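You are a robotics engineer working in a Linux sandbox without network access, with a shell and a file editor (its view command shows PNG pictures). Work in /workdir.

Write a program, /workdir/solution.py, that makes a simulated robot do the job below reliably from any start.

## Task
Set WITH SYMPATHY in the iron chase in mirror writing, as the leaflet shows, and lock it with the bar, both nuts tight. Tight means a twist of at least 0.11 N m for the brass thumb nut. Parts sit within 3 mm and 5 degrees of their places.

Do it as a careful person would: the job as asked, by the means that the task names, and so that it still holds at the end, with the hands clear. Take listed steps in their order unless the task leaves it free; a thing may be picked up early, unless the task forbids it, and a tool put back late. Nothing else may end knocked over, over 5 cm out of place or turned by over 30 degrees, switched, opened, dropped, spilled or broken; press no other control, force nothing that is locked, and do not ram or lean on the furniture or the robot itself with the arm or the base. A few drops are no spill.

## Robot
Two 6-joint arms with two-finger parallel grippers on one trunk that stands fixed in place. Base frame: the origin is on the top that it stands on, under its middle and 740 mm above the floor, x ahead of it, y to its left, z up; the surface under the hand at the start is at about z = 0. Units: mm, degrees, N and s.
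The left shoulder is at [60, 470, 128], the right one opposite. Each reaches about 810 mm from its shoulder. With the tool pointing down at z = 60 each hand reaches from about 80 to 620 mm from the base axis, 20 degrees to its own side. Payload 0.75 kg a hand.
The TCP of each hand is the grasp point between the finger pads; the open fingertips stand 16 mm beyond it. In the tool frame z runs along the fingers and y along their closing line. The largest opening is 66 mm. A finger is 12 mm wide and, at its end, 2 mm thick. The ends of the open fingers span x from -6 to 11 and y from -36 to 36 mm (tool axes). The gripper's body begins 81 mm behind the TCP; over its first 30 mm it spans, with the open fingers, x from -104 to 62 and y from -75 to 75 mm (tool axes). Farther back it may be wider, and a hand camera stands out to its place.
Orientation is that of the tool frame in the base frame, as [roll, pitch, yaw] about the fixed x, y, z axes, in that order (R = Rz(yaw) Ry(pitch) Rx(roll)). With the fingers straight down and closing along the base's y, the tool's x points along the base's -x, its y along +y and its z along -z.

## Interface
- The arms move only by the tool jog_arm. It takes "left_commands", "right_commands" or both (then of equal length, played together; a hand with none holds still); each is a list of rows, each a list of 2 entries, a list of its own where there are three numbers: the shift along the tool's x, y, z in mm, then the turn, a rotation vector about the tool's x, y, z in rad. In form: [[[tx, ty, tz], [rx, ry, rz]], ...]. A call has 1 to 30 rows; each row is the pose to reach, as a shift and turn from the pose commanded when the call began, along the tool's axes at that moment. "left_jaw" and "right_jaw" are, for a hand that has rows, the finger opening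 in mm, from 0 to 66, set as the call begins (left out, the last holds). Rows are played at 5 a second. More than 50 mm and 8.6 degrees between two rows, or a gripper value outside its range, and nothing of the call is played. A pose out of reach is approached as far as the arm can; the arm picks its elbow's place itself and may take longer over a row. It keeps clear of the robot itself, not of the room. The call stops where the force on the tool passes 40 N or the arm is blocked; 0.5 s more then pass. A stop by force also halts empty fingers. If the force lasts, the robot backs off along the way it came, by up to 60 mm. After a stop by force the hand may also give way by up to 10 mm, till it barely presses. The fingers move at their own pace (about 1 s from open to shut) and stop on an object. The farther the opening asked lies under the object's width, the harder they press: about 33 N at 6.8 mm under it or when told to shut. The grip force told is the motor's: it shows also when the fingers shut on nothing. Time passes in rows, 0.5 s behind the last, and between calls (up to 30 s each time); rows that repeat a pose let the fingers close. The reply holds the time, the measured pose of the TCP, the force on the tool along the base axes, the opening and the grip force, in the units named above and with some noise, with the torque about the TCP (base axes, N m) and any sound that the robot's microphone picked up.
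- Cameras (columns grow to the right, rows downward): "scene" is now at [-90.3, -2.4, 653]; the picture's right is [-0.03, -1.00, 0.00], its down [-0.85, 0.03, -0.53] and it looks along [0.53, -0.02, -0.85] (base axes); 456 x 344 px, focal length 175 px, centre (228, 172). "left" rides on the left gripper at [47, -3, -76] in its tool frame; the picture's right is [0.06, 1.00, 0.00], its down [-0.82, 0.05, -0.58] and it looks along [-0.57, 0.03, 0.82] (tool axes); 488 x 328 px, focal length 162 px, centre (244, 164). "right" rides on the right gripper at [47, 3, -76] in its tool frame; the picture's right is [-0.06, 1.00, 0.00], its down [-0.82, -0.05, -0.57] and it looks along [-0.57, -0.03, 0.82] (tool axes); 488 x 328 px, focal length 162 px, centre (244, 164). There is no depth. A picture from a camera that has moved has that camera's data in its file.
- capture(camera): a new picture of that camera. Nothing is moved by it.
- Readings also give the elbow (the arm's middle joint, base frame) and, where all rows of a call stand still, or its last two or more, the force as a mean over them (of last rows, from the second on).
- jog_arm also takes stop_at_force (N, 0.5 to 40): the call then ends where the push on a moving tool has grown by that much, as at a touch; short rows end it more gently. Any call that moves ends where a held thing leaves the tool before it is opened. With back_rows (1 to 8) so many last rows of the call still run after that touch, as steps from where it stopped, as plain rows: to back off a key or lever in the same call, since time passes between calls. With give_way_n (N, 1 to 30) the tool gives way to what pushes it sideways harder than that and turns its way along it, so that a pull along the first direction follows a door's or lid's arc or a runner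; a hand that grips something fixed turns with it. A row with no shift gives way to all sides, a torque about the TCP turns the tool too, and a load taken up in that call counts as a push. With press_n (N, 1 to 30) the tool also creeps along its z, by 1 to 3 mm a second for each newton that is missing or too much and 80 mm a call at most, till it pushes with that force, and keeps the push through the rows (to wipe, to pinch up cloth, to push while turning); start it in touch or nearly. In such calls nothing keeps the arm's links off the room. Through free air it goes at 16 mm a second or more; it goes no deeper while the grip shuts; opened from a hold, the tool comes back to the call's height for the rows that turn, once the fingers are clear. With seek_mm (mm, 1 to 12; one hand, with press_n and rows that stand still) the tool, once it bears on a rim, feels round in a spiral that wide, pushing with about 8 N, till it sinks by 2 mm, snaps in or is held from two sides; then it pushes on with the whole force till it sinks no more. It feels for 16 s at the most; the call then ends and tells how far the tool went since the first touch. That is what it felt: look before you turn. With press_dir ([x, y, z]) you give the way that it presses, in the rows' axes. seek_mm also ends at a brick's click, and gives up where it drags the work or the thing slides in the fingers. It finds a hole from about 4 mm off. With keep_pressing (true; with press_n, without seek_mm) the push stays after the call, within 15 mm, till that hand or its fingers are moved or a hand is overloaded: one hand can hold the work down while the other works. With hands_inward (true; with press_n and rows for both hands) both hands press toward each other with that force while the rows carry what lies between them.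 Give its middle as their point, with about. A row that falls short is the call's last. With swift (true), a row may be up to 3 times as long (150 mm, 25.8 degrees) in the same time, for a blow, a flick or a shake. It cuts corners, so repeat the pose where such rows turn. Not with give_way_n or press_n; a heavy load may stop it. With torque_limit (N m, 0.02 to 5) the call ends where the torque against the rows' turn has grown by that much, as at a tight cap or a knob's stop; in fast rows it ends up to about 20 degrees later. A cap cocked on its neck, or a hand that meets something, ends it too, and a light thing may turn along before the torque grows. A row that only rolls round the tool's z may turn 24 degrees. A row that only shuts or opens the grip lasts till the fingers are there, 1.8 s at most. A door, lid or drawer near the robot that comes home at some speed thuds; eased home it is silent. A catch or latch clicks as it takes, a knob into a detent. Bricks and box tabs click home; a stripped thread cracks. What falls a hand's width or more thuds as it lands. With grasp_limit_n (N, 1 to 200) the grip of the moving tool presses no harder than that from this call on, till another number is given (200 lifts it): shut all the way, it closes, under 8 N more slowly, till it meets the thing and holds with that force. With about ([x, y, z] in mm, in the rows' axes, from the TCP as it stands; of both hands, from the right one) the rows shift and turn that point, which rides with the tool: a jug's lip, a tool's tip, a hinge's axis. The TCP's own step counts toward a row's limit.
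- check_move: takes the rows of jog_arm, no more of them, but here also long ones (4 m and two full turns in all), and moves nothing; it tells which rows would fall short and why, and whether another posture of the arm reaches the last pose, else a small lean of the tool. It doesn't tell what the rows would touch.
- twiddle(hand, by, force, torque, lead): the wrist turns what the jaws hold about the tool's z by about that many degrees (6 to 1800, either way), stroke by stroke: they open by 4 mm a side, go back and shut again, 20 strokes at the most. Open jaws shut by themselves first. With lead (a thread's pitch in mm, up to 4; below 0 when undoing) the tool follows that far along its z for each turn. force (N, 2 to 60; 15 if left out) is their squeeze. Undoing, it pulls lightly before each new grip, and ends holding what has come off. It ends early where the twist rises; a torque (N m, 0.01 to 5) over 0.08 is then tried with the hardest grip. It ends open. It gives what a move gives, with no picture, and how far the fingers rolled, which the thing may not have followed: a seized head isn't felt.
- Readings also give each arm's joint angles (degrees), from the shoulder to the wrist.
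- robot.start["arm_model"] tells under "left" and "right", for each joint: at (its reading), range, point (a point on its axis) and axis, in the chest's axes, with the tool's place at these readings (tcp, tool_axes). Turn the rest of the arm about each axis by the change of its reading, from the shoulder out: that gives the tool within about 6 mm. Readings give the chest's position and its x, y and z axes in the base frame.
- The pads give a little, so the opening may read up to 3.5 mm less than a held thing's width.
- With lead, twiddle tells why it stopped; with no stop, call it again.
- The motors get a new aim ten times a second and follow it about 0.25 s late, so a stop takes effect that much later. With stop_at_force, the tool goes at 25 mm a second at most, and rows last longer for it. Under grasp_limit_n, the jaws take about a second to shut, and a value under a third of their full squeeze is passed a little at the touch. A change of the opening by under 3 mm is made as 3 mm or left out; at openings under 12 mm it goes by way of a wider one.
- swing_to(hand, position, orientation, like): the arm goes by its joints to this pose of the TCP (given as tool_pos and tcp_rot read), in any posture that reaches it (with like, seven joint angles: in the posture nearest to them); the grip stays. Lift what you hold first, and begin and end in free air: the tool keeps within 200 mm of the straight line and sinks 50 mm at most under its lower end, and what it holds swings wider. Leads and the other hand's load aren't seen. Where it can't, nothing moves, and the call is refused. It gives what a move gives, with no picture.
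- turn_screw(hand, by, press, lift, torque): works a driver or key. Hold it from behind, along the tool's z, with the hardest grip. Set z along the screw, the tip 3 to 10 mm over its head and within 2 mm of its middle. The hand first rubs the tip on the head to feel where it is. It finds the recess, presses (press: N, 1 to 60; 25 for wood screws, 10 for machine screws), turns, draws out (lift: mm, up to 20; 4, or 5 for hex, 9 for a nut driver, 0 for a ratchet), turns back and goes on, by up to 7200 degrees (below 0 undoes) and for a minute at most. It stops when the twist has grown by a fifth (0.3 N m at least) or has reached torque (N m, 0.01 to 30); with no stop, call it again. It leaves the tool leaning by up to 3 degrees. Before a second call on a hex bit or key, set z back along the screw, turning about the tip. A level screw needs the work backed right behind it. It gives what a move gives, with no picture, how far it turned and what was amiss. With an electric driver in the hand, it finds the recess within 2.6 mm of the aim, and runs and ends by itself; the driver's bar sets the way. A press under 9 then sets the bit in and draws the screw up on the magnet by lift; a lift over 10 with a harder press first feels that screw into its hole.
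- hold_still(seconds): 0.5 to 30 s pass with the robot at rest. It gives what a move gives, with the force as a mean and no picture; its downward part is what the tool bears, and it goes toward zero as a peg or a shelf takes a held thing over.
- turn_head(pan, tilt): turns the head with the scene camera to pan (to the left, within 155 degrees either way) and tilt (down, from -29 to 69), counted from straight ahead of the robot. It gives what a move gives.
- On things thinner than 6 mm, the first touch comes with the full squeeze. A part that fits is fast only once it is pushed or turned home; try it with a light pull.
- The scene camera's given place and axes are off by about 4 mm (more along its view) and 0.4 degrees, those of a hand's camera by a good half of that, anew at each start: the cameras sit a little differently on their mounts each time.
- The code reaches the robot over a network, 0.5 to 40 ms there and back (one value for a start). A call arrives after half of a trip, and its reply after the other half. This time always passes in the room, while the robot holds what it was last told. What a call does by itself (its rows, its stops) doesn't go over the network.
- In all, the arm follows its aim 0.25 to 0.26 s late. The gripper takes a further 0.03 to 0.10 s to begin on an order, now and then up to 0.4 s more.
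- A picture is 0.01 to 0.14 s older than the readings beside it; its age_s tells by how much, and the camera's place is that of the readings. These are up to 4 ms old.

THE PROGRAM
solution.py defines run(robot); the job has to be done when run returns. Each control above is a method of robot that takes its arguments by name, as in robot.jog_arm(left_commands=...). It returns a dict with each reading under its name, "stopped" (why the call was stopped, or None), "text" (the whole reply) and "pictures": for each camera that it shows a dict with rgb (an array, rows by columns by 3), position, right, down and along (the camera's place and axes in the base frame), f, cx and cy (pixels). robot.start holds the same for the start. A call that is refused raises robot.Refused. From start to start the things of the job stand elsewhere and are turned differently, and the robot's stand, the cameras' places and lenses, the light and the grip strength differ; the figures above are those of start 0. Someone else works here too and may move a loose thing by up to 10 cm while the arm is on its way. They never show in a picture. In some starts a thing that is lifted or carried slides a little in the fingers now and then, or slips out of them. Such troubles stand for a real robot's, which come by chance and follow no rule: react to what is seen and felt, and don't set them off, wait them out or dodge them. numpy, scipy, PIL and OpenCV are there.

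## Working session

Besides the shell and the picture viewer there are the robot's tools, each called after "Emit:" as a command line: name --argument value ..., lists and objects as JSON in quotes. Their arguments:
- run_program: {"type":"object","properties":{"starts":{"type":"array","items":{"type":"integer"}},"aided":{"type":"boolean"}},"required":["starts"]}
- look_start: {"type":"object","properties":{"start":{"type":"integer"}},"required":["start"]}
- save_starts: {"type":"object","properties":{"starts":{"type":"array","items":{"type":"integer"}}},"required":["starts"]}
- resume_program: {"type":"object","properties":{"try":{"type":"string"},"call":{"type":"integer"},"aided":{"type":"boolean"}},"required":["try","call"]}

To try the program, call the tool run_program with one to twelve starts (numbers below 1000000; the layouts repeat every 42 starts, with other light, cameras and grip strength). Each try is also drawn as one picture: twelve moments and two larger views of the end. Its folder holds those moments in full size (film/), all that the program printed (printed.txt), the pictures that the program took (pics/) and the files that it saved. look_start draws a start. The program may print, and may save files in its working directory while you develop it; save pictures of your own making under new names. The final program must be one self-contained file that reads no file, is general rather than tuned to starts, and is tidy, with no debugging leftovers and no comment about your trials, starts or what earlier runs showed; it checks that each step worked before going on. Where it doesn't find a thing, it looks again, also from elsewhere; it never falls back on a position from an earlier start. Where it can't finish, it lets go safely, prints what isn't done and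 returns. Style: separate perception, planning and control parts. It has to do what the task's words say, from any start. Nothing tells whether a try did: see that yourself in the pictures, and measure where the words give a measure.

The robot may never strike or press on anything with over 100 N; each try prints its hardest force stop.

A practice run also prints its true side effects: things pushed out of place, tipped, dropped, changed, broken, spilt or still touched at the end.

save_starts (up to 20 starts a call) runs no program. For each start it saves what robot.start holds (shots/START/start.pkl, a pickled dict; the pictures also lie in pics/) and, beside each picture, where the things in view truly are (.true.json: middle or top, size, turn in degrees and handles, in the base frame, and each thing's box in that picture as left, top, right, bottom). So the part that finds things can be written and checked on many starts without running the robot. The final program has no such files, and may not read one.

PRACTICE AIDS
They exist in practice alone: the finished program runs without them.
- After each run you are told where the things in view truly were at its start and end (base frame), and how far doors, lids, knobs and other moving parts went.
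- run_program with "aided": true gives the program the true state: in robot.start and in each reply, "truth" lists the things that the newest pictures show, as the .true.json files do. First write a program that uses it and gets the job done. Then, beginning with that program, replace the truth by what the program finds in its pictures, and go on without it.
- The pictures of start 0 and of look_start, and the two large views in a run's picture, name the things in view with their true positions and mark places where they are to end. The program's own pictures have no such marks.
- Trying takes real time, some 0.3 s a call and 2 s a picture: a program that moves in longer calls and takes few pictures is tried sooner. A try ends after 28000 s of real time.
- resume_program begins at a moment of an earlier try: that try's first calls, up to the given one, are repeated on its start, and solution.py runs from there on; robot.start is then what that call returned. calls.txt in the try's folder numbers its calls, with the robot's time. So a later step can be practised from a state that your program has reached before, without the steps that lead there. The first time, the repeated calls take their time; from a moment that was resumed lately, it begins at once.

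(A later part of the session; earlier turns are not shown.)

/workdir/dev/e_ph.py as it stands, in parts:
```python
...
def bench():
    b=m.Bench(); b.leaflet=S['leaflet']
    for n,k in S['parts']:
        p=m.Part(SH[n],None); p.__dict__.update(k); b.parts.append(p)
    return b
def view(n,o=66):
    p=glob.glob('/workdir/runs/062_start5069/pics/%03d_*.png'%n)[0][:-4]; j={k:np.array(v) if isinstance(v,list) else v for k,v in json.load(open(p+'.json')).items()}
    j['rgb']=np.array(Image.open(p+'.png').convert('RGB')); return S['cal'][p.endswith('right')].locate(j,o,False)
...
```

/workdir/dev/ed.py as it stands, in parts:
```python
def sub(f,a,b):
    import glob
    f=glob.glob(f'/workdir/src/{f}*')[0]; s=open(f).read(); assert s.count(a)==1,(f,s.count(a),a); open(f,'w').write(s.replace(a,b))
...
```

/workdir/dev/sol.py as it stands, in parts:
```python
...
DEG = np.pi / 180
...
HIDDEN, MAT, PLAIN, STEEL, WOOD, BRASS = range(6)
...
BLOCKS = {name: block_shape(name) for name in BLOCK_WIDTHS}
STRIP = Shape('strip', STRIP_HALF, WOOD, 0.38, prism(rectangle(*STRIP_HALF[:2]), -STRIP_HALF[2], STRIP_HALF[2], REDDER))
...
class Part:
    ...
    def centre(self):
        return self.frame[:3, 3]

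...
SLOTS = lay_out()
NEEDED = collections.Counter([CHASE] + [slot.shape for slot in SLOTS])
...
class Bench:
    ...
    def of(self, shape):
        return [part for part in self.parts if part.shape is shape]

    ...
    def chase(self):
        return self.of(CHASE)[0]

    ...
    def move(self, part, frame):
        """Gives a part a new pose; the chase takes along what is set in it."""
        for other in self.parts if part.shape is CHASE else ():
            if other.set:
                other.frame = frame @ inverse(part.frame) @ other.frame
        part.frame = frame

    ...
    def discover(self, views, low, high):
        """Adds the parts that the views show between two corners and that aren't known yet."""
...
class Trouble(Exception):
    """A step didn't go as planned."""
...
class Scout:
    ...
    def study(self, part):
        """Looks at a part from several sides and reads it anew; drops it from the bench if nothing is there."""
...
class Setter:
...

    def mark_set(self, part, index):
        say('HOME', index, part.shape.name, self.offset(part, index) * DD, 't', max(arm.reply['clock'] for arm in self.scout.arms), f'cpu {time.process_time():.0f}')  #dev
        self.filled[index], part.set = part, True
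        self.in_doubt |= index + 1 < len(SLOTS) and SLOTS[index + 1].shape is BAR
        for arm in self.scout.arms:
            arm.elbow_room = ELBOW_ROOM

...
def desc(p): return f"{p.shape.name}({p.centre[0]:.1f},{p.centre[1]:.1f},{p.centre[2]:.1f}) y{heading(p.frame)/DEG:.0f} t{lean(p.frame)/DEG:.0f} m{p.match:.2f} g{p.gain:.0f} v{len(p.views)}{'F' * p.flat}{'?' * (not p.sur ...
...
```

```bash
cd /workdir; sed -n 400,777p src/80_job.py
```

```text
                    self._bring(arm, target, 5, y + 0.6, 2.5, limit=NEVER)
                return
            self._bring(arm, target, -3.5, y + 1, 27, limit=NEVER)
            self._aim(arm)
        raise Trouble(f'the {arm.load.shape.name} does not fit in its row')

    def set_strip(self, arm, index, target):
        """Dips one end of a strip in, touches the wall with it, and lays the strip a finger's room from the type."""
        back = min(SLOTS[index].spare - 1.3, 15)
        entry = -back + 2.5 * (back < 15)
        self.scout.travel(arm, self._tool(arm, target, entry, 6, 45))
        self._aim(arm)
        arm.reach(self._tool(arm, target, entry, 6, 32, DIP), 12)
        for side in (1, -1):
            for x, z in ((entry, 18.5), (-back, 17), (-back, 12)):
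                self._bring(arm, target, x, side * 6, z, side * DIP)
            reached = NEVER
            for y in (-0.3, -2.6, -4.9, -7):
                before = reached
                reached = side * self._bring(arm, target, -back, side * y, 12, side * DIP, limit=NEVER)[1]
                if before - reached < 1.2:
                    break
            if self._bring(arm, target, -back, side * (reached + 0.4), 3, limit=NEVER)[2] < 8:
                return self.let_go(arm)
        raise Trouble('the strip does not go down')

    def push_strip(self, part, index):
        """Pushes a strip that lies in the chase up to the type, which packs the row."""
        choice = self.planner.push(SLOTS[index])
        if choice is None:
            raise Trouble('the strip is out of reach')
        arm, tool = choice[0], inverse(self.bench.chase.frame) @ choice[1]
        self.scout.travel(arm, backed_off(self.bench.chase.frame @ shift(-15) @ tool), PUSH_OPENING)
        earlier = part.views[-1:]
        self.check_rest(arm, part, part.frame)
        if self.offset(part, index)[0] < -3.5:
            self.bench.prop_up(part, earlier + part.views)
        if part not in self.bench.parts or not self.is_placed(part, index):
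            raise Trouble('the strip does not lie flat in the chase')
        chase, behind = self.bench.chase.frame, self.offset(part, index)[0] - 7
        arm.reach(chase @ shift(behind, 0, 16) @ tool)
        for ahead in (behind, 5.5, -5):
            arm.creep(chase @ shift(ahead) @ tool)
            rep(arm, '    push', chase @ tool)  #dev
        self.scout.back_off(arm)
        self.check_rest(arm, part, chase @ SLOTS[index].frame)
        if part in self.bench.parts and self.is_packed(part, index):
            self.mark_set(part, index)

    def _peck(self, arm, target, aside, above, holes):
        """Lowers the load onto the studs' tops, harder if it seems to give. True if they have gone into its holes."""
        feet = np.array([(0, y, -arm.load.shape.half[2]) for y in holes])
        for push in (5, 8):
            arm.creep(self._tool(arm, target, *aside, above - push), 2)
            rep(arm, '    peck', self._tool(arm, target, *aside, above))  #dev
            self._aim(arm)
            depth = STUD_TOP - apply(inverse(self.bench.chase.frame) @ arm.load.frame, feet)[:, 2].max()
            say('    holes', (apply(inverse(self.bench.chase.frame) @ arm.load.frame, feet) - (STUD_X, 0, STUD_TOP)).ravel())  #dev
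            if not 1.6 < depth < 3:
                break
        return depth > 2.6

    def thread_on(self, arm, target, holes):
        """Brings the load's holes over the studs and lowers it a little, again and again till they are in."""
        above = STUD_TOP - target[2, 3] + arm.load.shape.half[2]
        self.scout.travel(arm, self._tool(arm, target, 0, 0, above + 22))
        self._aim(arm)
        for attempt in range(14):
            aside = rz(2.4 * attempt)[:2, 0] * 0.6 * max(attempt - 1, 0) ** 0.5
            arm.reach(self._tool(arm, target, *aside, above + 4), 6)
            self._aim(arm)
            arm.settle(self._tool(arm, target, *aside, above + 3), 0.45, 1.5)
            rep(arm, '    over', self._tool(arm, target, *aside, above + 3))  #dev
            if self._peck(arm, target, aside, above, holes):
                return
        raise Trouble(f'the {arm.load.shape.name} would not go on')

    def set_bar(self, arm, target):
        """Threads the bar on the studs, dips one end in, touches the wall with it and lowers the other."""
        self.thread_on(arm, target, (-STUD_Y, STUD_Y))
        for side in (1, -1, 1, -1):
            for x, y, z in ((0, 2, 18), (0, 2, 12.5), (-0.5, -3.3, 12.5)):
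                self._bring(arm, target, x, side * y, z, side * DIP, limit=NEVER)
            if self._bring(arm, target, -0.5, side * -2.2, 6, limit=NEVER)[2] < 10:
                return self.let_go(arm)
        raise Trouble('the bar does not go down')

    def set_nut(self, arm, index, target):
        self.thread_on(arm, target, (0,))
        nut, arm.load = arm.load, None
        nut.set, self.started[index] = True, [nut, 0.0]
        self.turn_nut(arm, index)

    def resume_nut(self, nut, index):
        """Takes hold again of a nut that was left on its stud."""
        nut.set, self.started[index] = True, self.started.get(index, [nut, 0.0])
        choice = self.planner.easiest([self._hold_nut(index, yaw) for yaw in np.arange(0, 360, 30) * DEG])
        if choice is None:
            raise Trouble('the nut is out of reach')
        arm, tool = choice[0], inverse(nut.frame) @ choice[1]
        self.scout.travel(arm, backed_off(nut.frame @ tool), NUT_OPENING + 5)
        height = self._nut_height(arm, index)
        self.started[index][1] = max(self.started[index][1], (THREAD - height + 1.5) * 2 * np.pi)
        self.enclose(arm, nut.frame @ tool)
        self._grip_nut(arm)
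        self.turn_nut(arm, index)

    def _nut_height(self, arm, index):
        """How far a started nut is seen to be above the bar. One that isn't on its stud is looked for."""
        view, nut = arm.look(), self.started[index][0]
        self.scout.check_chase(view)
        seen = fit_edges(nut.guess(), [view], self.bench.around(nut), (5, 3, 2, 1.5), (0.3, 0.3, 4, 1e-4, 1e-4, 1e-4))
        say('    nut', seen.match, self.offset(seen, index) * DD)  #dev
        if seen.match < 0.45:
            del self.started[index]
            self.scout.lose(nut, nut.centre)
            raise Trouble('the nut is not on its stud')
        return self.offset(seen, index)[2]

    def _grip_nut(self, arm):
        arm.set_jaw(0)
        if arm.opening < 23:
            arm.set_jaw(NUT_OPENING)
            raise Trouble('the grip on the nut failed')

    def _hold_nut(self, index, yaw):
        """The tool's pose on a started nut, which has sunk by the thread's pitch of 1 mm for each turn."""
        nut, turned = self.started[index]
        nut.frame = self.bench.chase.frame @ shift(z=max(THREAD - turned / (2 * np.pi), 0)) @ SLOTS[index].frame
        return nut.frame @ pose(rz(yaw)) @ NUT_HOLD

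    def _swivel(self, arm, index, angle, **options):
        """Takes the hand clockwise round a nut's axis. Returns the last pose aimed at."""
        start = heading(inverse(self._hold_nut(index, 0) @ inverse(NUT_HOLD)) @ arm.tool() @ inverse(NUT_HOLD))
        yaws = np.linspace(start, start - angle, 2 + int(abs(angle) / (15 * DEG)))
        tools = [self._hold_nut(index, yaw) for yaw in yaws[1:]]
        arm.follow([arm.solve(tool) for tool in tools], 70, free=False, **options)
        return tools[-1]

    def _stroke(self, arm, index, end):
        """Turns a gripped nut, by small steps near the bar, and returns the greatest twist that is felt.

        It goes on till the wrist's roll is at an end, the nut is firm or the fingers slip round on a seated nut."""
        twists = [0.0]
        while arm.joints[5] < end - 3 * DEG and twists[-1] < FIRM and max(twists[:-10], default=0) < SEATED:
            start, free_run = arm.joints[5], THREAD * 2 * np.pi - self.started[index][1]
            angle = min(end - start, max(free_run, (4 if twists[-1] > 0.05 else 10) * DEG))
            self._swivel(arm, index, angle, **({'torque_limit': 0.15} if angle > 20 * DEG else {}))
            self.started[index][1] += arm.joints[5] - start
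            twists.append(arm.twist())
            rep(arm, f'      turn {self.started[index][1] / DEG:.0f} tw {twists[-1]:.2f} {arm.reply[arm.name + "_torque"][2]} {true_nut(arm)} {arm.reply.get("sound")}', arm.tool())  #dev
        return max(twists)

    def turn_nut(self, arm, index):
        """Screws down the nut between the fingers, stroke by stroke."""
        low, high = arm.roll_range()
        say('    range', low / DEG, high / DEG, arm.joints / DEG)  #dev
        hide(self.scout, arm)  #dev
        try:
            twists = [self._stroke(arm, index, high)]
            while twists[-1] < FIRM and sum(twist > SNUG for twist in twists) < 3:
                if self.started[index][1] > 10 * 2 * np.pi:
                    raise Trouble('the nut does not get tight')
                arm.set_jaw(NUT_OPENING)
                goal = self._swivel(arm, index, low - arm.joints[5])
                rep(arm, '    back', goal)  #dev
                arm.settle(goal, 1.2, 1.5, 3)
                self._grip_nut(arm)
                rep(arm, f'    shut {true_nut(arm)}', goal)  #dev
                twists.append(self._stroke(arm, index, high))
        finally:
            arm.set_jaw(NUT_OPENING)
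        self.scout.back_off(arm)
        if self._nut_height(arm, index) < 4:
            self.mark_set(self.started[index][0], index)
            print(f'A nut is tightened to {max(twists):.2f} N m.')

    def strangers(self, index):
        """The loose parts that lie in or on the chase, save one that is in the place to be filled next."""
        return [part for part in self.bench.loose if within(part, self.bench.chase)
                and not (part.shape is SLOTS[index].shape and self.is_placed(part, index))]

    def fill(self, index):
        """Does the next step toward having a slot filled. What doesn't belong in the chase is taken out first."""
        slot, strangers = SLOTS[index], self.strangers(index)
        if index in self.started:
            return self.resume_nut(self.started[index][0], index)
        loose = [part for part in self.bench.loose if part.shape is slot.shape]
        placed = [part for part in loose if self.is_placed(part, index)]
        if placed and slot.shape is NUT:
            return self.resume_nut(placed[0], index)
        if placed and (slot.shape is not STRIP or self.is_followed(index)):
            return self.mark_set(placed[0], index)
        if placed and not strangers:
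            return self.push_strip(placed[0], index)
        others = [part for part in strangers if part not in loose or self.in_doubt or placed]
        clearing = next(filter(None, map(self.planner.relay, others)), None)
        parts = [part for part in loose if part in strangers] or [part for part in loose if part.sure] or loose
        if clearing or placed or set(others) - set(loose):
            self.carry(clearing, index, others[0])
        elif parts:
            goals = [self.bench.chase.frame @ slot.frame @ turned for turned in symmetries(slot.shape)]
            self.carry(self.planner.next_move(parts, goals), index, parts[0])
        else:
            self.look_for(slot.shape, index)

    def carry(self, move, index, wanted=None):
        """Makes a move. Without one, the wanted part may not lie as it is thought to, or need an arm folded tighter."""
        if move is None:
            for arm in self.scout.arms:
                arm.elbow_room = max(arm.elbow_room - 0.8 * DEG, -0.4 * DEG)
            if wanted:
                self.scout.study(wanted)
            raise Trouble('no way was found to grip a part')
        part, arm, entry = move.part, move.pick.arm, move.part.frame @ move.pick.grasp.entry
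        say(f'move {index} {desc(part)} {arm.name} cost {move.cost:.1f} open {move.pick.opening} tilt {lean(entry @ pose(ry(np.pi))) / DEG:.0f} roll {move.pick.grasp.roll / DEG:.0f}', 'direct' if move.rest is None else move.target[:3, 3])  #dev
        target = inverse(self.bench.chase.frame) @ move.target
        try:
            self.take(move)
            if move.rest is not None:
                return self.lay_down(arm, move.target, move.rest)
            if part.shape is NUT:
                return self.set_nut(arm, index, target)
            if part.shape is BAR:
                self.set_bar(arm, target)
            elif part.shape is STRIP:
                self.set_strip(arm, index, target)
            else:
                self.set_block(arm, index, target)
            place = self.bench.chase.frame @ target
            self.check_rest(arm, part, shift(*(part.centre - place[:3, 3])[:2]) @ place)
            self.in_doubt |= not self.is_placed(part, index)
        except Trouble:
            say('trouble', sys.exc_info()[1])  #dev
            self.planner.failures.append((arm, entry))
            if arm.load:
                self.in_doubt |= move.rest is None
                self.put_back(arm)
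            raise

    def put_back(self, arm):
        """After trouble, lays what a hand still holds on the mat, or looks for what it has lost."""
        part = arm.load
        for _ in range(3):
            with contextlib.suppress(Trouble):
                arm.set_jaw(0)
                if arm.opening < 5:
                    break
                self.scout.back_off(arm)
                move = self.planner.unload(arm)
                if move:
                    self.lay_down(arm, move.target, move.rest)
            if not arm.load:
                return
        place = arm.tool()[:3, 3]
        self.empty_hand(arm)
        self.scout.lose(part, place)

    def empty_hand(self, arm):
        """Lowers what a hand may hold straight down, lets go of it and backs off."""
        if arm.load and arm.opening > 5:
            bottom = apply(arm.tool() @ arm.held, arm.load.shape.corners)[:, 2].min()
            with contextlib.suppress(Trouble):
                arm.creep(shift(z=self.bench.level(arm.tool()[:3, 3]) - bottom) @ arm.tool())
        if arm.load:
            arm.load = None
            arm.set_jaw(arm.opening + 10)
        self.scout.back_off(arm)

    def look_for(self, shape, index):
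        """Looks closer at the parts that may have been misread, turns them up, or else looks everywhere."""
        doubtful = [part for part in self.bench.loose if part.shape.colour == shape.colour == WOOD
                    and (not part.sure or len(self.bench.of(part.shape)) > NEEDED[part.shape])]
        doubtful.sort(key=lambda part: (part.studies, abs(part.shape.half[0] - shape.half[0])))
        face_down = [part for part in doubtful if not part.sure and part.studies < 6 and part.match > 0.55
                     and lean(part.frame) > 45 * DEG and np.abs(part.shape.half - shape.half).max() < 2.5]
        if doubtful and doubtful[0].studies < 2:
            self.scout.study(doubtful[0])
        elif face_down:
            face_down[0].studies += 1
            self.carry(self.planner.relay(face_down[0]), index)
        else:
            self.scout.survey(*self.scout.WIDE)

    def is_home(self, index, views):
        """Whether the views show a set part in its place. A strip or the bar is held there by what follows it."""
        part = self.filled[index]
        if part.shape in (STRIP, BAR) and (self.filled[index + 1] or self.is_followed(index)):
            return True
        seen = Part(part.shape, self.bench.chase.frame @ SLOTS[index].frame)
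        views = views_of(views, seen.corners, 4)
        self.bench.parts[self.bench.parts.index(part)] = seen
        self.bench.refit(seen, views)
        legible = legibility(seen, views, self.bench.around(seen)) if part.shape.name in BLOCKS else 1
        self.bench.parts[self.bench.parts.index(seen)] = part
        say('    home', index, desc(seen), f'l{legible:.2f}', *self.strays(seen, index))  #dev
        lies_right = self.is_packed if part.shape is STRIP else self.is_placed
        home = seen.match > 0.42 and legible > 0.3 and lies_right(seen, index)
        part.frame = seen.frame if home or seen.match > 0.6 else part.frame
        return home

    def faults(self):
        """Looks the chase over, up to three times. Returns the filled slots whose parts aren't right."""
        views, faults = [], [index for index, part in enumerate(self.filled) if part]
        for _ in range(3):
            views = self.scout.view_chase(views)
            faults = [index for index in faults if not self.is_home(index, views)]
            if not faults:
                break
        return faults

    def mend(self):
        """While no nut is on, takes a part that isn't right, and all that was set after it, for loose again.

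        Parts that have been lost sight of are looked for in the chase, where they would be in the way."""
        self.in_doubt, faults = False, self.faults()
        say('mend', faults)  #dev
        if faults and not self.started:
            undone = list(filter(None, self.filled[faults[0]:]))
            self.filled[faults[0]:] = [None] * (len(SLOTS) - faults[0])
            for part in undone:
                part.set = False
            self.scout.study(undone[0])
        if len(self.bench.parts) <= len(SLOTS):
            corners = self.bench.chase.corners[:, :2]
            self.scout.survey(corners.min(0), corners.max(0))

    def work(self):
        """Fills the slots in their order; the chase is looked over before it is locked and when things go wrong."""
        steps = collections.Counter()
        for k in range(START[0]): self.filled[k] = False  #dev
        while None in self.filled:
            index = self.filled.index(None)
            self.scout.arms[0].robot.note('state', state=snap(self))  #dev
            if index >= STOP[0]: return  #dev
            steps[index] += 1
            if steps[index] > 40:
                raise Trouble(f'the {SLOTS[index].shape.name} could not be set')
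            try:
                if self.in_doubt and not self.strangers(index) or steps[index] % 8 == 0:
                    self.mend()
                else:
                    self.fill(index)
            except Trouble as trouble:
                say('TROUBLE', sys.exc_info()[1])  #dev
                print(f'Trying again: {trouble}.')
                self.empty_hands()

    def empty_hands(self):
        for arm in self.scout.arms:
            with contextlib.suppress(Trouble):
                self.empty_hand(arm)

    def stand_clear(self):
        """Lets go of everything and parks the arms."""
        self.empty_hands()
        for arm in self.scout.arms:
            with contextlib.suppress(Trouble):
                self.scout.park(arm)


def run(robot):
    robot = Logged(robot)  #dev
    try:
        setter = Setter(Scout(robot))
    except Trouble as trouble:
        print(f'Nothing is set: {trouble}.')
        return
    try:
        setter.scout.take_stock()
        setter.work()
        undone = setter.faults()
    except Exception as error:
        say(traceback.format_exc())  #dev
        print(f'Stopped: {error}.')
        undone = [index for index, part in enumerate(setter.filled) if not part]
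    setter.stand_clear()
    print('Not in place: ' + ', '.join(SLOTS[index].shape.name for index in undone) if undone else 'Set and locked.')
```

```bash
cd /workdir; cat runs/062_start5069/printed.txt | uniq -c | head -60; echo; sed -n 1,533p src/40_parts.py | grep -n "def \|^class " 
```

```text
      1 Trying again: right arm stopped in row 5 (right hand): the held thing left the tool.
     21 Trying again: no way was found to grip a part.
      1 A nut is tightened to 0.23 N m.
      1 Trying again: right arm stopped in row 3 (right hand): the held thing left the tool.
      1 A nut is tightened to 0.28 N m.
      1 Set and locked.

12:def ray_hits(eye, rays, solids, margin=0.0):
22:def screened(eye, points, solids):
29:def scenery(view, parts):
45:def foreground(view, parts, shape):
56:def views_of(views, points, count):
63:def visible_edges(view, edges, frame, solids):
71:def find_edges(view, edges, frame, reach):
98:def fit_edges(part, views, solids, reaches, spread=(5, 5, 5, 0.2, 0.2, 0.2), axes=np.eye(3)):
131:def box_rotations(boxes):
136:class Silhouettes:
144:    def __init__(self, views, worth, place, known=()):
156:    def rate(self, boxes):
173:    def search(self, boxes, spread, penalty=lambda boxes: 0, rounds=14):
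183:def block_misfit(boxes):
189:def ink_on_face(views, frame, solids, margin=0):
206:def legibility(part, views, solids):
212:def ink_middle(view, frame, columns, reach):
221:def inversion(part, views):
234:def read_block(views, frame, half, solids, count=4):
252:def spot_glyphs(views, place, solids, reach=12):
267:def occupancy(views, points, colour):
279:def covered(places, part, margin):
284:def footprint_fits(cells, half, pitch):
298:class Bench:
304:    def __init__(self):
307:    def of(self, shape):
311:    def chase(self):
315:    def forme(self):
320:    def loose(self):
323:    def solids(self, centre, radius, but=None):
328:    def around(self, part, but=None):
331:    def level(self, places, chase=True):
339:    def supports(self, place, radius):
345:    def foregrounds(self, views, shape):
348:    def _laid_flat(self, shape, frame):
357:    def fit(self, part, views, reaches=(4, 2.5, 1.5), but=None):
371:    def refit(self, part, views):
382:    def prop_up(self, strip, views):
395:    def track(self, part, view):
406:    def read_again(self, part):
421:    def move(self, part, frame):
428:    def _best_of(self, blocks, views, solids, but=None):
438:    def best_block(self, views, frame, half, but=None):
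443:    def upright_block(self, views, place):
448:    def find_block(self, views, place):
468:    def find_other(self, shape, views, place, yaw):
484:    def has_room(self, part):
493:    def lacks(self, shape):
499:    def _occupied(self, views, places, shape):
512:    def discover(self, views, low, high):
```

```bash
cd /workdir; awk '/^class Bench/,0' src/40_parts.py
```

```text
class Bench:
    """The parts as last seen."""

    PITCH = 4.0
    WORTH = {WOOD: (0, -1, -1, -1, 1, -0.3), BRASS: (0, -0.6, -1, -1, -0.2, 1), STEEL: (0, -1, 0, 1, 0, 0)}

    def __init__(self):
        self.parts, self.leaflet = [], None

    def of(self, shape):
        return [part for part in self.parts if part.shape is shape]

    @property
    def chase(self):
        return self.of(CHASE)[0]

    @property
    def forme(self):
        """The chase and what is set in it."""
        return [part for part in self.parts if part.set or part.shape is CHASE]

    @property
    def loose(self):
        return [part for part in self.parts if not part.set and part.shape is not CHASE]

    def solids(self, centre, radius, but=None):
        near = [part for part in self.parts if part is not but
                and np.linalg.norm(part.centre - centre) < radius + np.linalg.norm(part.shape.half)]
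        return [MAT_SOLID] + [solid for part in near for solid in part.solids()]

    def around(self, part, but=None):
        return self.solids(part.centre, np.linalg.norm(part.shape.half) + 25, but or part)

    def level(self, places, chase=True):
        """The height of the table, the mat or the chase's floor at these places."""
        height = MAT_TOP * (np.abs(places[..., :2]) < MAT_HALF + 1).all(-1)
        for part in self.of(CHASE) * chase:
            inside = (np.abs((places[..., :2] - part.centre[:2]) @ part.frame[:2, :2]) < CHASE_HALF[:2]).all(-1)
            height = np.where(inside, part.centre[2] + CHASE_FLOOR, height)
        return height

    def supports(self, place, radius):
        """The heights of the faces round a place on which a part may lie."""
        eye, rays = np.r_[place[:2], 2000], lattice(*[np.linspace(-radius, radius, 7)] * 2, [-2000])
        hits = ray_hits(eye, rays, [MAT_SOLID] + [solid for part in self.forme for solid in part.solids()])
        return np.unique(np.round(2000 * np.maximum(1 - hits.min(0), 0)))

    def foregrounds(self, views, shape):
        return [foreground(view, self.forme, shape) for view in views] if self.forme else views

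    def _laid_flat(self, shape, frame):
        """The part lying on the face that is nearly down in this pose; None if there is no such face."""
        axis = np.abs(frame[2, :3]).argmax()
        upright = frame[:3, axis] * np.sign(frame[2, axis])
        gap = self.level(frame[:3, 3], shape is not CHASE) + shape.half[axis] - frame[2, 3]
        if np.delete(np.abs(frame[2, :3]) * shape.half, axis).max() > 2.6 + shape.half.max() / 35 or abs(gap) > 5:
            return None
        return Part(shape, nudged(frame, np.r_[gap * UP, np.cross(upright, UP)]))

    def fit(self, part, views, reaches=(4, 2.5, 1.5), but=None):
        """Fits a part to the views: lying flat if it seems to, else freely."""
        solids, start = self.around(part, but), part.frame
        fit_edges(part, views, solids, reaches, (3, 3, 1.5, 0.04, 0.04, 0.2) if part.flat else (4, 4, 4, 0.2, 0.2, 0.2))
        part.frame, part.flat, part.views = settled(part.shape, part.frame), False, views
        sunk = part.corners[:, 2].min() < self.level(part.corners, part.shape is not CHASE).min() - 2
        enough = (0.6 if sunk else 0.75 if part.shape is STRIP else 0.85) * part.match
        for frame, near in ((part.frame, (2, 1.5)), (start, reaches)):
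            flat = None if part.flat else self._laid_flat(part.shape, frame)
            if flat and fit_edges(flat, views, solids, near, FLAT).match > enough:
                part.frame, part.match, part.gain, part.flat = flat.frame, flat.match, flat.gain, True
        part.sure = part.match > 0.55 and (part.sure or part.shape.name not in BLOCKS)
        return part

    def refit(self, part, views):
        """Fits a part that may have slid a little: from its pose, and from places round that if need be."""
        starts = [part.frame] + [shift(*spot) @ part.frame for radius in (2.5, 5.5) for spot in circle(radius, 6)]
        tries = [self.fit(part.guess(), views, (5, 3, 2, 1.5), part)]
        if tries[0].match < 0.65 or not tries[0].flat:
            tries += [self.fit(Part(part.shape, start), views, but=part) for start in starts]
        best = max(tries, key=lambda found: found.gain + 0.15 * abs(found.gain) * found.flat)
        part.frame, part.flat, part.views, part.match, part.gain = best.frame, best.flat, views, best.match, best.gain
        part.sure = best.sure or part.sure and best.match > 0.55
        return part

    def prop_up(self, strip, views):
        """Takes a strip in the chase to have one end on a side wall, if that fits the views better than lying flat."""
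        local, solids = inverse(self.chase.frame) @ strip.frame, self.around(strip)
        level = pose(rz(heading(local)), (local[0, 3], 0, CHASE_FLOOR + STRIP_HALF[2]))
        rise, fits = (CHASE_HALF[2] - CHASE_FLOOR) / 2, []
        for y, x in lattice((0, -3, 3, -7, 7), (0, -2, 2)):
            start = nudged(level, np.array([x, y, rise * (y != 0), np.sign(y) * rise / CHASE_SIDE, 0, 0]))
            fits.append(fit_edges(Part(STRIP, self.chase.frame @ start), views, solids, (3, 2, 1.5), FLAT))
        best = max(fits, key=lambda found: found.gain)
        say('    prop', f'{max(f.gain for f in fits[:3]):.0f} {max(f.gain for f in fits[3:]):.0f}')  #dev
        if fits.index(best) > 2:
            strip.frame, strip.flat = best.frame, False

    def track(self, part, view):
        """Fits a part to a new view, starting from where it was. Returns how far off that was, None if it's gone."""
        spread = FLAT if part.flat else (2.5, 2.5, 1.2, 0.05, 0.05, 0.1)
        found = fit_edges(part.guess(), [view], self.around(part), (4, 2.5, 1.5), spread)
        self.last = found  #dev
        if found.match < np.clip(0.6 * part.match, 0.38, 0.5):
            return None
        moved = np.linalg.norm(found.corners - part.corners, axis=1).max()
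        part.frame, part.views = found.frame, part.views[-7:] * int(moved < 2.5) + [view]
        return moved

    def read_again(self, part):
        """Reads a block anew from its views. True if it is the same block, lying the same way."""
        found = self.best_block(part.views, part.frame, part.shape.half, part)
        if found is None:
            return True
        same = found.shape is part.shape and any(
            np.linalg.norm(difference(found.frame @ turned, part.frame)[3:]) < 0.5 for turned in symmetries(part.shape))
        say('    read', same, desc(found))  #dev
        before = fit_edges(part.guess(), part.views, self.around(part), (1.5,))
        if not same and found.gain > before.gain - inversion(before, part.views):
            self.parts[self.parts.index(part)] = found
            return False
        part.sure = found.sure and same
        return True

    def move(self, part, frame):
        """Gives a part a new pose; the chase takes along what is set in it."""
        for other in self.parts if part.shape is CHASE else ():
            if other.set:
                other.frame = frame @ inverse(part.frame) @ other.frame
        part.frame = frame

    def _best_of(self, blocks, views, solids, but=None):
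        fits = [self.fit(block, views, but=but) for block in blocks]
        for part in fits:
            if part.shape is BLOCKS['H']: say('      H', desc(part), f'inv {inversion(part, views):.1f}')  #dev
            part.gain -= inversion(part, views)
        best = max(fits, key=lambda part: part.gain, default=None)
        if best:
            best.sure = best.match > 0.55 and legibility(best, views, solids) > 0.5
        return best

    def best_block(self, views, frame, half, but=None):
        """The block that fills a box best."""
        solids = self.solids(frame[:3, 3], 50, but)
        return self._best_of(read_block(views, frame, half, solids), views, solids, but)

    def upright_block(self, views, place):
        """The block whose glyph shows near a place; this tells apart blocks that stand side by side."""
        place, solids = np.r_[place[:2], self.level(place) + BLOCK_HEIGHT / 2], self.solids(place, 50)
        return self._best_of(filter(self.has_room, spot_glyphs(views, place, solids)), views, solids)

    def find_block(self, views, place):
        """Finds a block near a place: first lying level, then leaning anyhow, at last by its glyph alone."""
        silhouettes = Silhouettes(self.foregrounds(views, BLOCKS['W']), self.WORTH[WOOD], place, [
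            part for part in self.loose if part.shape.colour == WOOD and part.sure
            and np.linalg.norm(part.centre - place) < 35 + part.shape.half.max()])
        boxes = RANDOM.uniform(-1, 1, (400, 9)) * (7, 7, 0, 0.8, 0, 0, 7, 7, 4)
        boxes += np.r_[place[:2], 0, 0, 0, 0, 13, 13, 12]
        supports, spread = self.supports(place, 10), np.array([3, 3, 0, 0.2, 0, 0, 2, 2, 2])
        boxes[:, 2] = RANDOM.choice(supports, 400)
        found = [self.best_block(views, *silhouettes.search(boxes, spread, block_misfit))]
        for _ in range(2):
            if found[-1] is None or found[-1].match < 0.6:
                boxes[:, 2] = RANDOM.uniform(supports[0] - 3, supports[-1] + 3, 400)
                boxes[:, 3:6] = RANDOM.uniform(-1, 1, (400, 3)) * (np.pi, 0.6, 0.6)
                spread[2:6] = 3, 0.25, 0.25, 0.25
                found.append(self.best_block(views, *silhouettes.search(boxes, spread, block_misfit, 20)))
        if not any(part and part.match > 0.6 for part in found):
            found.append(self.upright_block(views, place))
        return max(filter(None, found), key=lambda part: part.gain, default=None)

    def find_other(self, shape, views, place, yaw):
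        """Finds a part that isn't a block, in the same way. Of a nut, the outline of its head is looked for."""
        silhouettes = Silhouettes(self.foregrounds(views, shape), self.WORTH[shape.colour], place)
        half, lift = ((10, 10, 5.5), 9) if shape is NUT else (shape.half, 0)
        boxes = np.array([np.r_[place[:2], foot + lift, yaw, 0, 0, half] for foot in self.supports(place, max(half))])
        leaning = {CHASE: [], NUT: [rz(a) @ ry(b) for a, b in lattice(range(0, 360, 30), (45, 90, 135)) * DEG]}.get(
            shape, [ry(angle * DEG) for angle in range(0, 180, 30)])
        level = [np.eye(3), {CHASE: rz(np.pi), NUT: rx(np.pi)}.get(shape, ry(np.pi / 2))]
        found = []
        for stances, spread in ((level, (3, 3, lift / 3, 0.03, 0, 0)), (level + leaning, (4, 4, 5, 0.05, 0.08, 0.08))):
            if not found or leaning and max(part.match for part in found) < 0.72:
                frame, _ = silhouettes.search(boxes, np.r_[spread, 0, 0, 0])
                found += [self.fit(Part(shape, frame @ pose(stance) @ shift(z=-lift / 2)), views) for stance in stances]
        say('     stances', *[f'{part.gain:.0f}' for part in found])  #dev
        return max(found, key=lambda part: part.gain)

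    def has_room(self, part):
        """Whether a part can be there: it neither floats nor lies in another."""
        if any((np.abs(apply(inverse(other.frame), part.centre)) < other.shape.half + 3).all() for other in self.loose):
            return False
        skin = np.vstack([box_points(centre - half, centre + half, 5, 0) for centre, half in part.shape.boxes])
        cores = [(frame, half - 3.5) for other in self.forme for frame, half in other.solids()]
        return clearance(part.frame, skin, self.around(part)) < 7 and clearance(shift(z=9) @ part.frame, skin, [
            (shift(z=9) @ frame, half) for frame, half in cores]) > 0

    def lacks(self, shape):
        """Whether a part of a shape is still to be found; None stands for any block."""
        if shape:
            return len(self.of(shape)) < NEEDED[shape]
        return any(sum(part.sure or part.set for part in self.of(block)) < NEEDED[block] for block in BLOCKS.values())

    def _occupied(self, views, places, shape):
        """How surely something like a shape, and not yet known, stands at each of the places."""
        views, ground = self.foregrounds(views, shape), places + self.level(places, False)[:, None] * UP
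        cells = np.max([occupancy(views, ground + height * UP, shape.colour) for height in (5, 12, 19)], 0)
        for chase in self.of(CHASE):
            over = covered(places, chase, 10)
            for height in (26, 33, 40):
                cells[over] = np.maximum(cells[over], occupancy(views, ground[over] + height * UP, shape.colour))
        cells[(np.abs(apply(inverse(self.leaflet[0]), places + 12 * UP)) < self.leaflet[1]).all(1)] = 0
        for part in self.loose:
            cells[covered(places, part, 5)] = 0
        return np.float32(cells)

    def discover(self, views, low, high):
        """Adds the parts that the views show between two corners and that aren't known yet."""
        axes = [np.arange(a, b, self.PITCH) for a, b in zip(low, high)]
        places = lattice(*axes, [0.0])
        for shape in filter(self.lacks, (CHASE, BAR, NUT, STRIP, None)):
            cells = self._occupied(views, places, shape or BLOCKS['W']).reshape(len(axes[0]), -1)
            fits, yaws = map(np.ravel, footprint_fits(cells, shape.half if shape else np.ones(3) * 8, self.PITCH))
            for _ in range(6 if shape else 30):
                index = fits.argmax()
                if fits[index] < 0.35 or not self.lacks(shape):
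                    break
                place = places[index] + (self.level(places[index], False) + 12) * UP
                outline = apply(pose(rz(yaws[index]), place), (shape or NUT).corners)
                chosen = views_of(views, np.vstack([outline, place]), 7)
                part = chosen and (self.find_other(shape, chosen, place, yaws[index]) if shape
                                   else self.find_block(chosen, place))
                say('   seed', shape and shape.name, place, f'{fits[index]:.2f}', part and desc(part), part and self.has_room(part))  #dev
                fits[np.linalg.norm(places - places[index], axis=1) < (30 if shape else 12)] = 0
                enough = 0.45 if part and self.forme and within(part, self.chase) else 0.35
                if part and part.match > enough and self.has_room(part):
                    self.parts.append(part)
                    fits[covered(places, part, 7)] = 0
```

```bash
cd /workdir; cat dev/e_ph.py; cat dev/build.sh; cat dev/x_drop.py; grep -n "ELBOW_ROOM" src/*.py; cat dev/ed.py
```

```text
import sys,os,pickle,json,importlib.util,glob; sys.path.insert(0,'/workdir/dev')
from replay import *
from PIL import Image
d='/workdir/runs/063_start5069'
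os.makedirs('/tmp/start5069',exist_ok=True); os.chdir('/tmp/start5069')
import sol as m
m.Logged=lambda r:r; fill=m.Setter.fill; K={}
def f2(s,i):
    if i==8: K['s']=s; raise KeyboardInterrupt
    return fill(s,i)
m.Setter.fill=f2
if not os.path.exists('s.pkl'):
    try: m.run(Replay(d))
    except KeyboardInterrupt: pass
    s=K['s']
    pickle.dump(dict(parts=[(p.shape.name,{k:v for k,v in p.__dict__.items() if k not in('shape','views')}) for p in s.bench.parts],leaflet=s.bench.leaflet,cal=[a.calibration for a in s.scout.arms]),open('s.pkl','wb'))
S=pickle.load(open('s.pkl','rb'))
SH={**m.BLOCKS,'strip':m.STRIP,'chase':m.CHASE,'bar':m.BAR,'nut':m.NUT}
def bench():
    b=m.Bench(); b.leaflet=S['leaflet']
    for n,k in S['parts']:
        p=m.Part(SH[n],None); p.__dict__.update(k); b.parts.append(p)
    return b
def view(n,o=66):
    p=glob.glob('/workdir/runs/062_start5069/pics/%03d_*.png'%n)[0][:-4]; j={k:np.array(v) if isinstance(v,list) else v for k,v in json.load(open(p+'.json')).items()}
    j['rgb']=np.array(Image.open(p+'.png').convert('RGB')); return S['cal'][p.endswith('right')].locate(j,o,False)
m.say=print
if __name__=='__main__':
    b=bench(); print(*map(m.desc,b.parts),sep='\n')
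    V={n:view(n) for n in (346,348,350,352,354,356,359,361,363,365,367,369,371,375,377,380,382,384)}
    for n,v in V.items(): print(n,v.frame[:3,3].round(),v.located)
    y=min(b.of(m.BLOCKS['Y']),key=lambda p:p.centre[1]); b.parts.remove(y)
    for ns in ((346,348,350),(346,348,350,352),(352,354,356,359,361),(352,354,356,359,361,363)):
        b2=bench(); b2.parts=[p for p in b2.parts if not np.allclose(p.centre,y.centre)]
        print(ns); b2.discover([V[n] for n in ns],np.array([-180.,-260]),np.array([90.,10]))
#!/bin/bash
# build.sh [extra python line] : dev build; build.sh final : tidy build
cd /workdir
cat src/*.py dev/devhead.py > dev/sol.py
if [ "$1" = final ]; then cat src/*.py | grep -v '#dev$' > solution.py
elif [ -f "$1" ]; then cat dev/sol.py "$1" > solution.py
else (cat dev/sol.py; echo "$1") > solution.py; fi
python3 -c "import ast;ast.parse(open('solution.py').read())"; python3 -m pyflakes solution.py 2>/dev/null | head

_take, _rng, _done = Setter.take, None, set()
def take(self, move):
    global _rng
    _take(self, move)
    _rng = _rng or np.random.default_rng(int(os.getcwd().split('start')[-1]))
    i, arm = self.filled.index(None), move.pick.arm
    if move.rest is not None or i in _done: return
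    _done.add(i)
    if _rng.random() > {STRIP: .4, BAR: .6, NUT: .5}.get(move.part.shape, .1 if i < 4 else .25): return
    target = inverse(self.bench.chase.frame) @ move.target
    for k in range(6):
        step = _rng.uniform(-1, 1, 6) * (7, 7, 3, 0, 0, .1) + (0, 0, 46, 0, 0, 0)
        if _rng.random() < .55: step += np.r_[_rng.uniform(-1, 1, 2) * (45, 75) - target[:2, 3], 0, 0, 0, _rng.uniform(-.7, .7)]
        goal = self.bench.chase.frame @ nudged(target, step) @ inverse(arm.held)
        if self.planner.strain(arm, goal) < 8: break
    else: return
    self.scout.travel(arm, goal)
    say('INJECT', i, move.part.shape.name, step * DD, 't', arm.reply['clock'])
    arm.set_jaw(60)
    raise Trouble('injected drop')
Setter.take = take
src/70_arm.py:10:ELBOW_ROOM = 1.2 * DEG
src/70_arm.py:33:        self.load, self.held, self.elbow_room = None, None, ELBOW_ROOM
src/80_job.py:269:            arm.elbow_room = ELBOW_ROOM
def sub(f,a,b):
    import glob
    f=glob.glob(f'/workdir/src/{f}*')[0]; s=open(f).read(); assert s.count(a)==1,(f,s.count(a),a); open(f,'w').write(s.replace(a,b))
def cut(f,a,b,new):
    import glob
    f=glob.glob(f'/workdir/src/{f}*')[0]; s=open(f).read(); assert s.count(a)==1,(f,s.count(a),a); i=s.index(a); j=s.index(b,i+1) if b else len(s); open(f,'w').write(s[:i]+new+s[j:])
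```

```bash
cd /workdir; python3 - <<'E'
import sys; sys.path.insert(0,'/workdir/dev')
from ed import *
sub('40','''    def lacks(self, shape):
''','''    def is_doubtful(self, part):
        """Whether a part is unread, or one of more than there are of its kind."""
        return not part.sure or len(self.of(part.shape)) > NEEDED[part.shape]

    def lacks(self, shape):
''')
sub('80','''        doubtful = [part for part in self.bench.loose if part.shape.colour == shape.colour == WOOD
                    and (not part.sure or len(self.bench.of(part.shape)) > NEEDED[part.shape])]
''','''        doubtful = [part for part in self.bench.loose
                    if part.shape.colour == shape.colour == WOOD and self.bench.is_doubtful(part)]
''')
sub('80','''    def carry(self, move, index, wanted=None):
        """Makes a move. Without one, the wanted part may not lie as it is thought to, or need an arm folded tighter."""
        if move is None:
            for arm in self.scout.arms:
                arm.elbow_room = max(arm.elbow_room - 0.8 * DEG, -0.4 * DEG)
            if wanted:
                self.scout.study(wanted)
            raise Trouble('no way was found to grip a part')
''','''    def reconsider(self, part):
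        """A part that can't be gripped may need an arm folded tighter, lie otherwise or not be there at all.

        One that stays in doubt is forgotten; it is found afresh when it is needed."""
        for arm in self.scout.arms:
            arm.elbow_room = max(arm.elbow_room - 0.8 * DEG, -0.4 * DEG)
        if part and part.studies > 2 and self.bench.is_doubtful(part):
            self.bench.parts.remove(part)
        elif part:
            self.scout.study(part)

    def carry(self, move, index, wanted=None):
        """Makes a move, if one was found for the wanted part."""
        if move is None:
            self.reconsider(wanted)
            raise Trouble('no way was found to grip a part')
''')
sub('80','''    def mark_set(self, part, index):
''','''    def mark_set(self, part, index):
        """Books a part as set. A strip has packed what was set before it."""
''')
sub('80','''        self.filled[index], part.set = part, True
''','''        self.filled[index], part.set = part, True
        for packed, slot in zip(self.filled[:index], SLOTS) if part.shape is STRIP else ():
            packed.frame = self.bench.chase.frame @ slot.frame
''')
E
cat src/*.py dev/devhead.py > dev/sol.py
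cat > dev/e_ph2.py <<'E'
import sys; sys.path.insert(0,'/workdir/dev')
from e_ph import *
V={n:view(n) for n in (346,348,350,352,354,356,359,361,363)}
for snap in (0,1):
  print('SNAP',snap)
  for ns in ((346,348,350),(346,348,350,352),(352,354,356,359,361),(352,354,356,359,361,363)):
    b=bench(); y=min(b.of(m.BLOCKS['Y']),key=lambda p:p.centre[1]); b.parts.remove(y)
    if snap:
        for p in b.parts:
            if p.set:
                c=[s for s in m.SLOTS[:7] if s.shape is p.shape]
                if not c or np.linalg.norm(min([(b.chase.frame@s.frame)[:3,3]-p.centre for s in c],key=np.linalg.norm))>12: continue
                s=min(c,key=lambda s:np.linalg.norm((b.chase.frame@s.frame)[:3,3]-p.centre)); p.frame=b.chase.frame@s.frame
    n=len(b.parts); m.say=lambda *a:None
    b.discover([V[k] for k in ns],np.array([-180.,-260]),np.array([90.,10]))
    print(ns,*['\n    '+m.desc(p) for p in b.parts[n:]])
E
time python3 dev/e_ph2.py 2>&1 | tail -40
```

```text
SNAP 0
(346, 348, 350) 
    I(-5.6,-84.0,48.9) y88 t89 m0.45 g5 v3? 
    Y(-4.8,-213.4,22.5) y-84 t0 m0.83 g35 v3F? 
    I(-141.9,-11.0,33.5) y-132 t41 m0.46 g4 v2?
(346, 348, 350, 352) 
    Y(-4.8,-213.4,22.5) y-84 t0 m0.83 g44 v4F? 
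    I(-143.0,-9.0,29.0) y50 t139 m0.48 g5 v3? 
    I(-167.4,-173.4,23.9) y98 t41 m0.49 g3 v1?
(352, 354, 356, 359, 361) 
    Y(-4.6,-213.4,22.5) y-84 t0 m0.77 g76 v4F?
(352, 354, 356, 359, 361, 363) 
    Y(-4.6,-213.6,22.5) y-84 t0 m0.80 g123 v5F?
SNAP 1
(346, 348, 350) 
    I(-4.7,-6.8,28.8) y90 t0 m0.54 g18 v3F? 
    I(-147.1,3.8,25.9) y152 t98 m0.48 g4 v2? 
    butterfly(-4.9,-64.3,28.8) y-90 t0 m0.87 g99 v3F 
    Y(-4.8,-213.4,22.5) y-84 t0 m0.83 g35 v3F? 
    W(-4.7,-27.4,28.8) y-90 t0 m0.67 g70 v3F 
    S(-158.3,-249.9,23.4) y29 t94 m0.64 g9 v1?
(346, 348, 350, 352) 
    I(-4.7,-6.8,28.8) y90 t0 m0.55 g23 v4F 
    Y(-4.8,-213.4,22.5) y-84 t0 m0.82 g43 v4F? 
    butterfly(-4.9,-64.3,28.8) y-90 t0 m0.86 g99 v4F 
    I(-141.4,-11.7,33.0) y53 t45 m0.44 g3 v3? 
    I(-155.9,-257.6,24.9) y28 t89 m0.37 g-1 v2? 
    W(-4.8,-27.5,28.8) y-90 t0 m0.67 g75 v4F
(352, 354, 356, 359, 361) 
    I(-4.7,-6.9,28.8) y90 t0 m0.60 g28 v3F 
    Y(-4.6,-213.4,22.5) y-84 t0 m0.77 g77 v4F?
(352, 354, 356, 359, 361, 363) 
    I(-4.7,-6.9,28.8) y90 t0 m0.60 g28 v3F 
    Y(-4.6,-213.6,22.5) y-84 t0 m0.80 g123 v5F?
real	0m50.041s
user	0m48.084s
sys	0m0.225s
```

```bash
cd /workdir; cat > dev/e_ph3.py <<'E'
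import sys; sys.path.insert(0,'/workdir/dev')
from e_ph import *
b=bench()
for p in b.parts: print(m.desc(p), p.set)
for s in m.SLOTS: print(s.shape.name,(b.chase.frame@s.frame)[:3,3].round(1), round(s.spare,1))
E
python3 dev/e_ph3.py; sed -n 25,56p src/40_parts.py; grep -n "def clearance" -A16 src/*.py; grep -n "SLOTS =" -B25 -A3 src/*.py | head -70
```

```text
chase(-42.1,0.2,20.3) y0 t0 m0.87 g460 v0F False
bar(72.8,0.2,18.2) y-0 t5 m0.83 g190 v0 False
nut(117.1,58.8,21.5) y-1 t0 m0.74 g89 v0F False
nut(-87.8,139.2,21.5) y-1 t0 m0.77 g121 v0F False
strip(124.5,323.4,17.4) y80 t0 m0.78 g166 v0F False
strip(-26.9,0.1,23.7) y-0 t0 m0.66 g22 v0F True
T(-4.9,11.4,28.8) y-90 t0 m0.83 g36 v0F True
S(-49.1,-74.1,28.8) y-90 t0 m0.78 g30 v0F True
A(-108.0,312.4,22.5) y-107 t0 m0.77 g209 v0F False
P(-157.6,13.5,11.5) y152 t0 m0.68 g151 v0F False
H(-5.5,29.8,28.8) y-90 t0 m0.75 g28 v0F True
Y(-185.0,-172.4,11.5) y-150 t0 m0.77 g145 v0F False
H(-170.1,-263.9,11.5) y-153 t0 m0.75 g203 v0F False
M(7.0,236.1,22.5) y-173 t0 m0.66 g160 v0F False
butterfly(-5.7,64.0,28.8) y-90 t0 m0.90 g46 v0F True
W(-4.9,-26.8,28.8) y-90 t0 m0.76 g38 v0F True
butterfly(-5.0,-59.8,28.8) y-90 t0 m0.94 g49 v0F True
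I(-4.7,-1.4,28.8) y90 t0 m0.85 g32 v0F True
Y(-24.0,-312.6,22.5) y-80 t0 m0.74 g185 v0F False
T(54.9,180.4,22.5) y56 t0 m0.73 g188 v0F? False
butterfly [ -4.4 -63.8  28.8] 128.3
W [ -4.5 -27.   28.8] 99.3
I [-4.5 -6.6 28.8] 87.4
T [-4.5  8.8 28.8] 68.4
H [-4.5 29.4 28.8] 46.4
butterfly [-4.6 62.6 28.8] 1.9
strip [-26.5   0.3  23.7] 53.0
S [-48.4 -77.1  28.8] 154.8
Y [-48.5 -57.6  28.8] 133.8
M [-48.5 -33.6  28.8] 106.7
P [-48.5 -10.2  28.8] 87.1
A [-48.6  11.1  28.8] 64.1
T [-48.6  32.1  28.8] 45.1
H [-48.6  52.6  28.8] 23.0
Y [-48.7  74.1  28.8] 2.1
strip [-70.6   0.2  23.7] 9.0
bar [-89.6   0.2  24.8] 0
nut [-89.5 -54.8  42.8] 0
nut [-89.7  55.2  42.8] 0
        return np.zeros(len(points), bool)
    return (ray_hits(eye, points - eye, solids, 0.6) < 1).any(0)


def scenery(view, parts):
    """The colour class and the tone that each pixel would have if there were only these upright parts."""
    depths, colours = np.full(view.labels.shape, np.inf), np.zeros_like(view.labels)
    tones = np.zeros(view.labels.shape, np.float32)
    for part in parts:
        pixels = np.argwhere(view.outline(part).T)
        depth = ray_hits(view.frame[:3, 3], view.rays(pixels + 0.5) @ view.frame[:3, :3].T, part.solids()).min(0)
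        front = depth < depths[pixels[:, 1], pixels[:, 0]]
        at = pixels[front, 1], pixels[front, 0]
        depths[at], colours[at], tones[at] = depth[front], part.shape.colour, part.shape.tone
        if part.shape.name in BLOCKS:
            face = apply(inverse(part.frame), view.on_level(pixels[front] + 0.5, part.centre[2] + BLOCK_HEIGHT / 2 - 1))
            tones[at] *= 1 - part.shape.ink[np.int32(np.clip(face[:, :2] + (24, 16), 0, (47, 31))) @ (32, 1)]
    return colours, tones


def foreground(view, parts, shape):
    """A copy of a view without these parts: they count as hidden where they look like the shape, else as mat."""
    colours, tones = view.scenery = view.scenery or scenery(view, parts)
    known = (view.labels == shape.colour) & ndimage.maximum_filter(colours == shape.colour, 5)
    known &= view.tones > ndimage.minimum_filter(tones, 3) - 0.35
    known &= view.tones < ndimage.maximum_filter(tones, 3) + 0.35
    result = copy.copy(view)
    result.labels = np.where(known, np.where(np.abs(view.tones - shape.tone) < 0.4, HIDDEN, MAT), view.labels)
    return result


def views_of(views, points, count):
src/20_shapes.py:225:def clearance(tool, points, solids):
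src/20_shapes.py-226-    """The least room between points that ride on the tool and the table or one of the solids."""
src/20_shapes.py-227-    places = apply(tool, points[:, :3])
src/20_shapes.py-228-    least, low, high = (places[:, 2] - points[:, 3]).min(), places.min(0) - 20, places.max(0) + 20
src/20_shapes.py-229-    for frame, half in solids:
src/20_shapes.py-230-        extent = np.abs(frame[:3, :3]) @ half
src/20_shapes.py-231-        if (frame[:3, 3] + extent > low).all() and (frame[:3, 3] - extent < high).all():
src/20_shapes.py-232-            beyond = np.abs((places - frame[:3, 3]) @ frame[:3, :3]) - half
src/20_shapes.py-233-            least = min(least, (np.linalg.norm(np.maximum(beyond, 0), axis=1) - points[:, 3]).min())
src/20_shapes.py-234-    return least
src/20_shapes.py-235-
src/20_shapes.py-236-
src/20_shapes.py-237-MAT_SOLID = (shift(z=MAT_TOP / 2), np.r_[MAT_HALF + 1, MAT_TOP / 2])
src/20_shapes.py-238-LEAFLET_FACE, LEAFLET_SIZE = shift(175) @ pose(ry(27 * DEG)), (420, 297)
src/20_shapes.py-239-Slot = collections.namedtuple('Slot', 'shape frame spare')
src/20_shapes.py-240-
src/20_shapes.py-241-
src/20_shapes.py-251-        x -= depth + width
src/20_shapes.py-252-        slots.append(Slot(STRIP, shift(x + width / 2, 0, CHASE_FLOOR + STRIP_HALF[2]), x - STUD_X - 3))
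src/20_shapes.py-253-    slots.append(Slot(BAR, shift(STUD_X, 0, CHASE_FLOOR + BAR_HALF[2]), 0))
src/20_shapes.py-254-    nut_height = CHASE_FLOOR + 2 * BAR_HALF[2] + NUT_HALF[2]
src/20_shapes.py-255-    return slots + [Slot(NUT, shift(STUD_X, y, nut_height), 0) for y in (-STUD_Y, STUD_Y)]
src/20_shapes.py-256-
src/20_shapes.py-257-
src/20_shapes.py-258-def symmetries(shape):
src/20_shapes.py-259-    step = 30 if shape is NUT else 180 if shape in (STRIP, BAR, BLOCKS['I']) else 360
src/20_shapes.py-260-    return [pose(rz(yaw * DEG)) for yaw in range(0, 360, step)]
src/20_shapes.py-261-
src/20_shapes.py-262-
src/20_shapes.py-263-def settled(shape, frame):
src/20_shapes.py-264-    """Of the poses in which a part looks the same, the one that has a face or its top most nearly level."""
src/20_shapes.py-265-    if shape in (STRIP, BAR):
src/20_shapes.py-266-        return min((frame @ pose(ry(angle * DEG)) for angle in range(0, 360, 90 if shape is STRIP else 180)), key=lean)
src/20_shapes.py-267-    if shape is NUT and abs(frame[2, 2]) < 0.9:
src/20_shapes.py-268-        return frame @ pose(rz(np.arctan2(frame[2, 1], frame[2, 0])))
src/20_shapes.py-269-    return frame
src/20_shapes.py-270-
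src/20_shapes.py-271-
src/20_shapes.py-272-def within(part, chase):
src/20_shapes.py-273-    return (np.abs(apply(inverse(chase.frame), part.centre))[:2] < CHASE_HALF[:2]).all()
src/20_shapes.py-274-
src/20_shapes.py-275-
src/20_shapes.py:276:SLOTS = lay_out()
src/20_shapes.py-277-NEEDED = collections.Counter([CHASE] + [slot.shape for slot in SLOTS])
```

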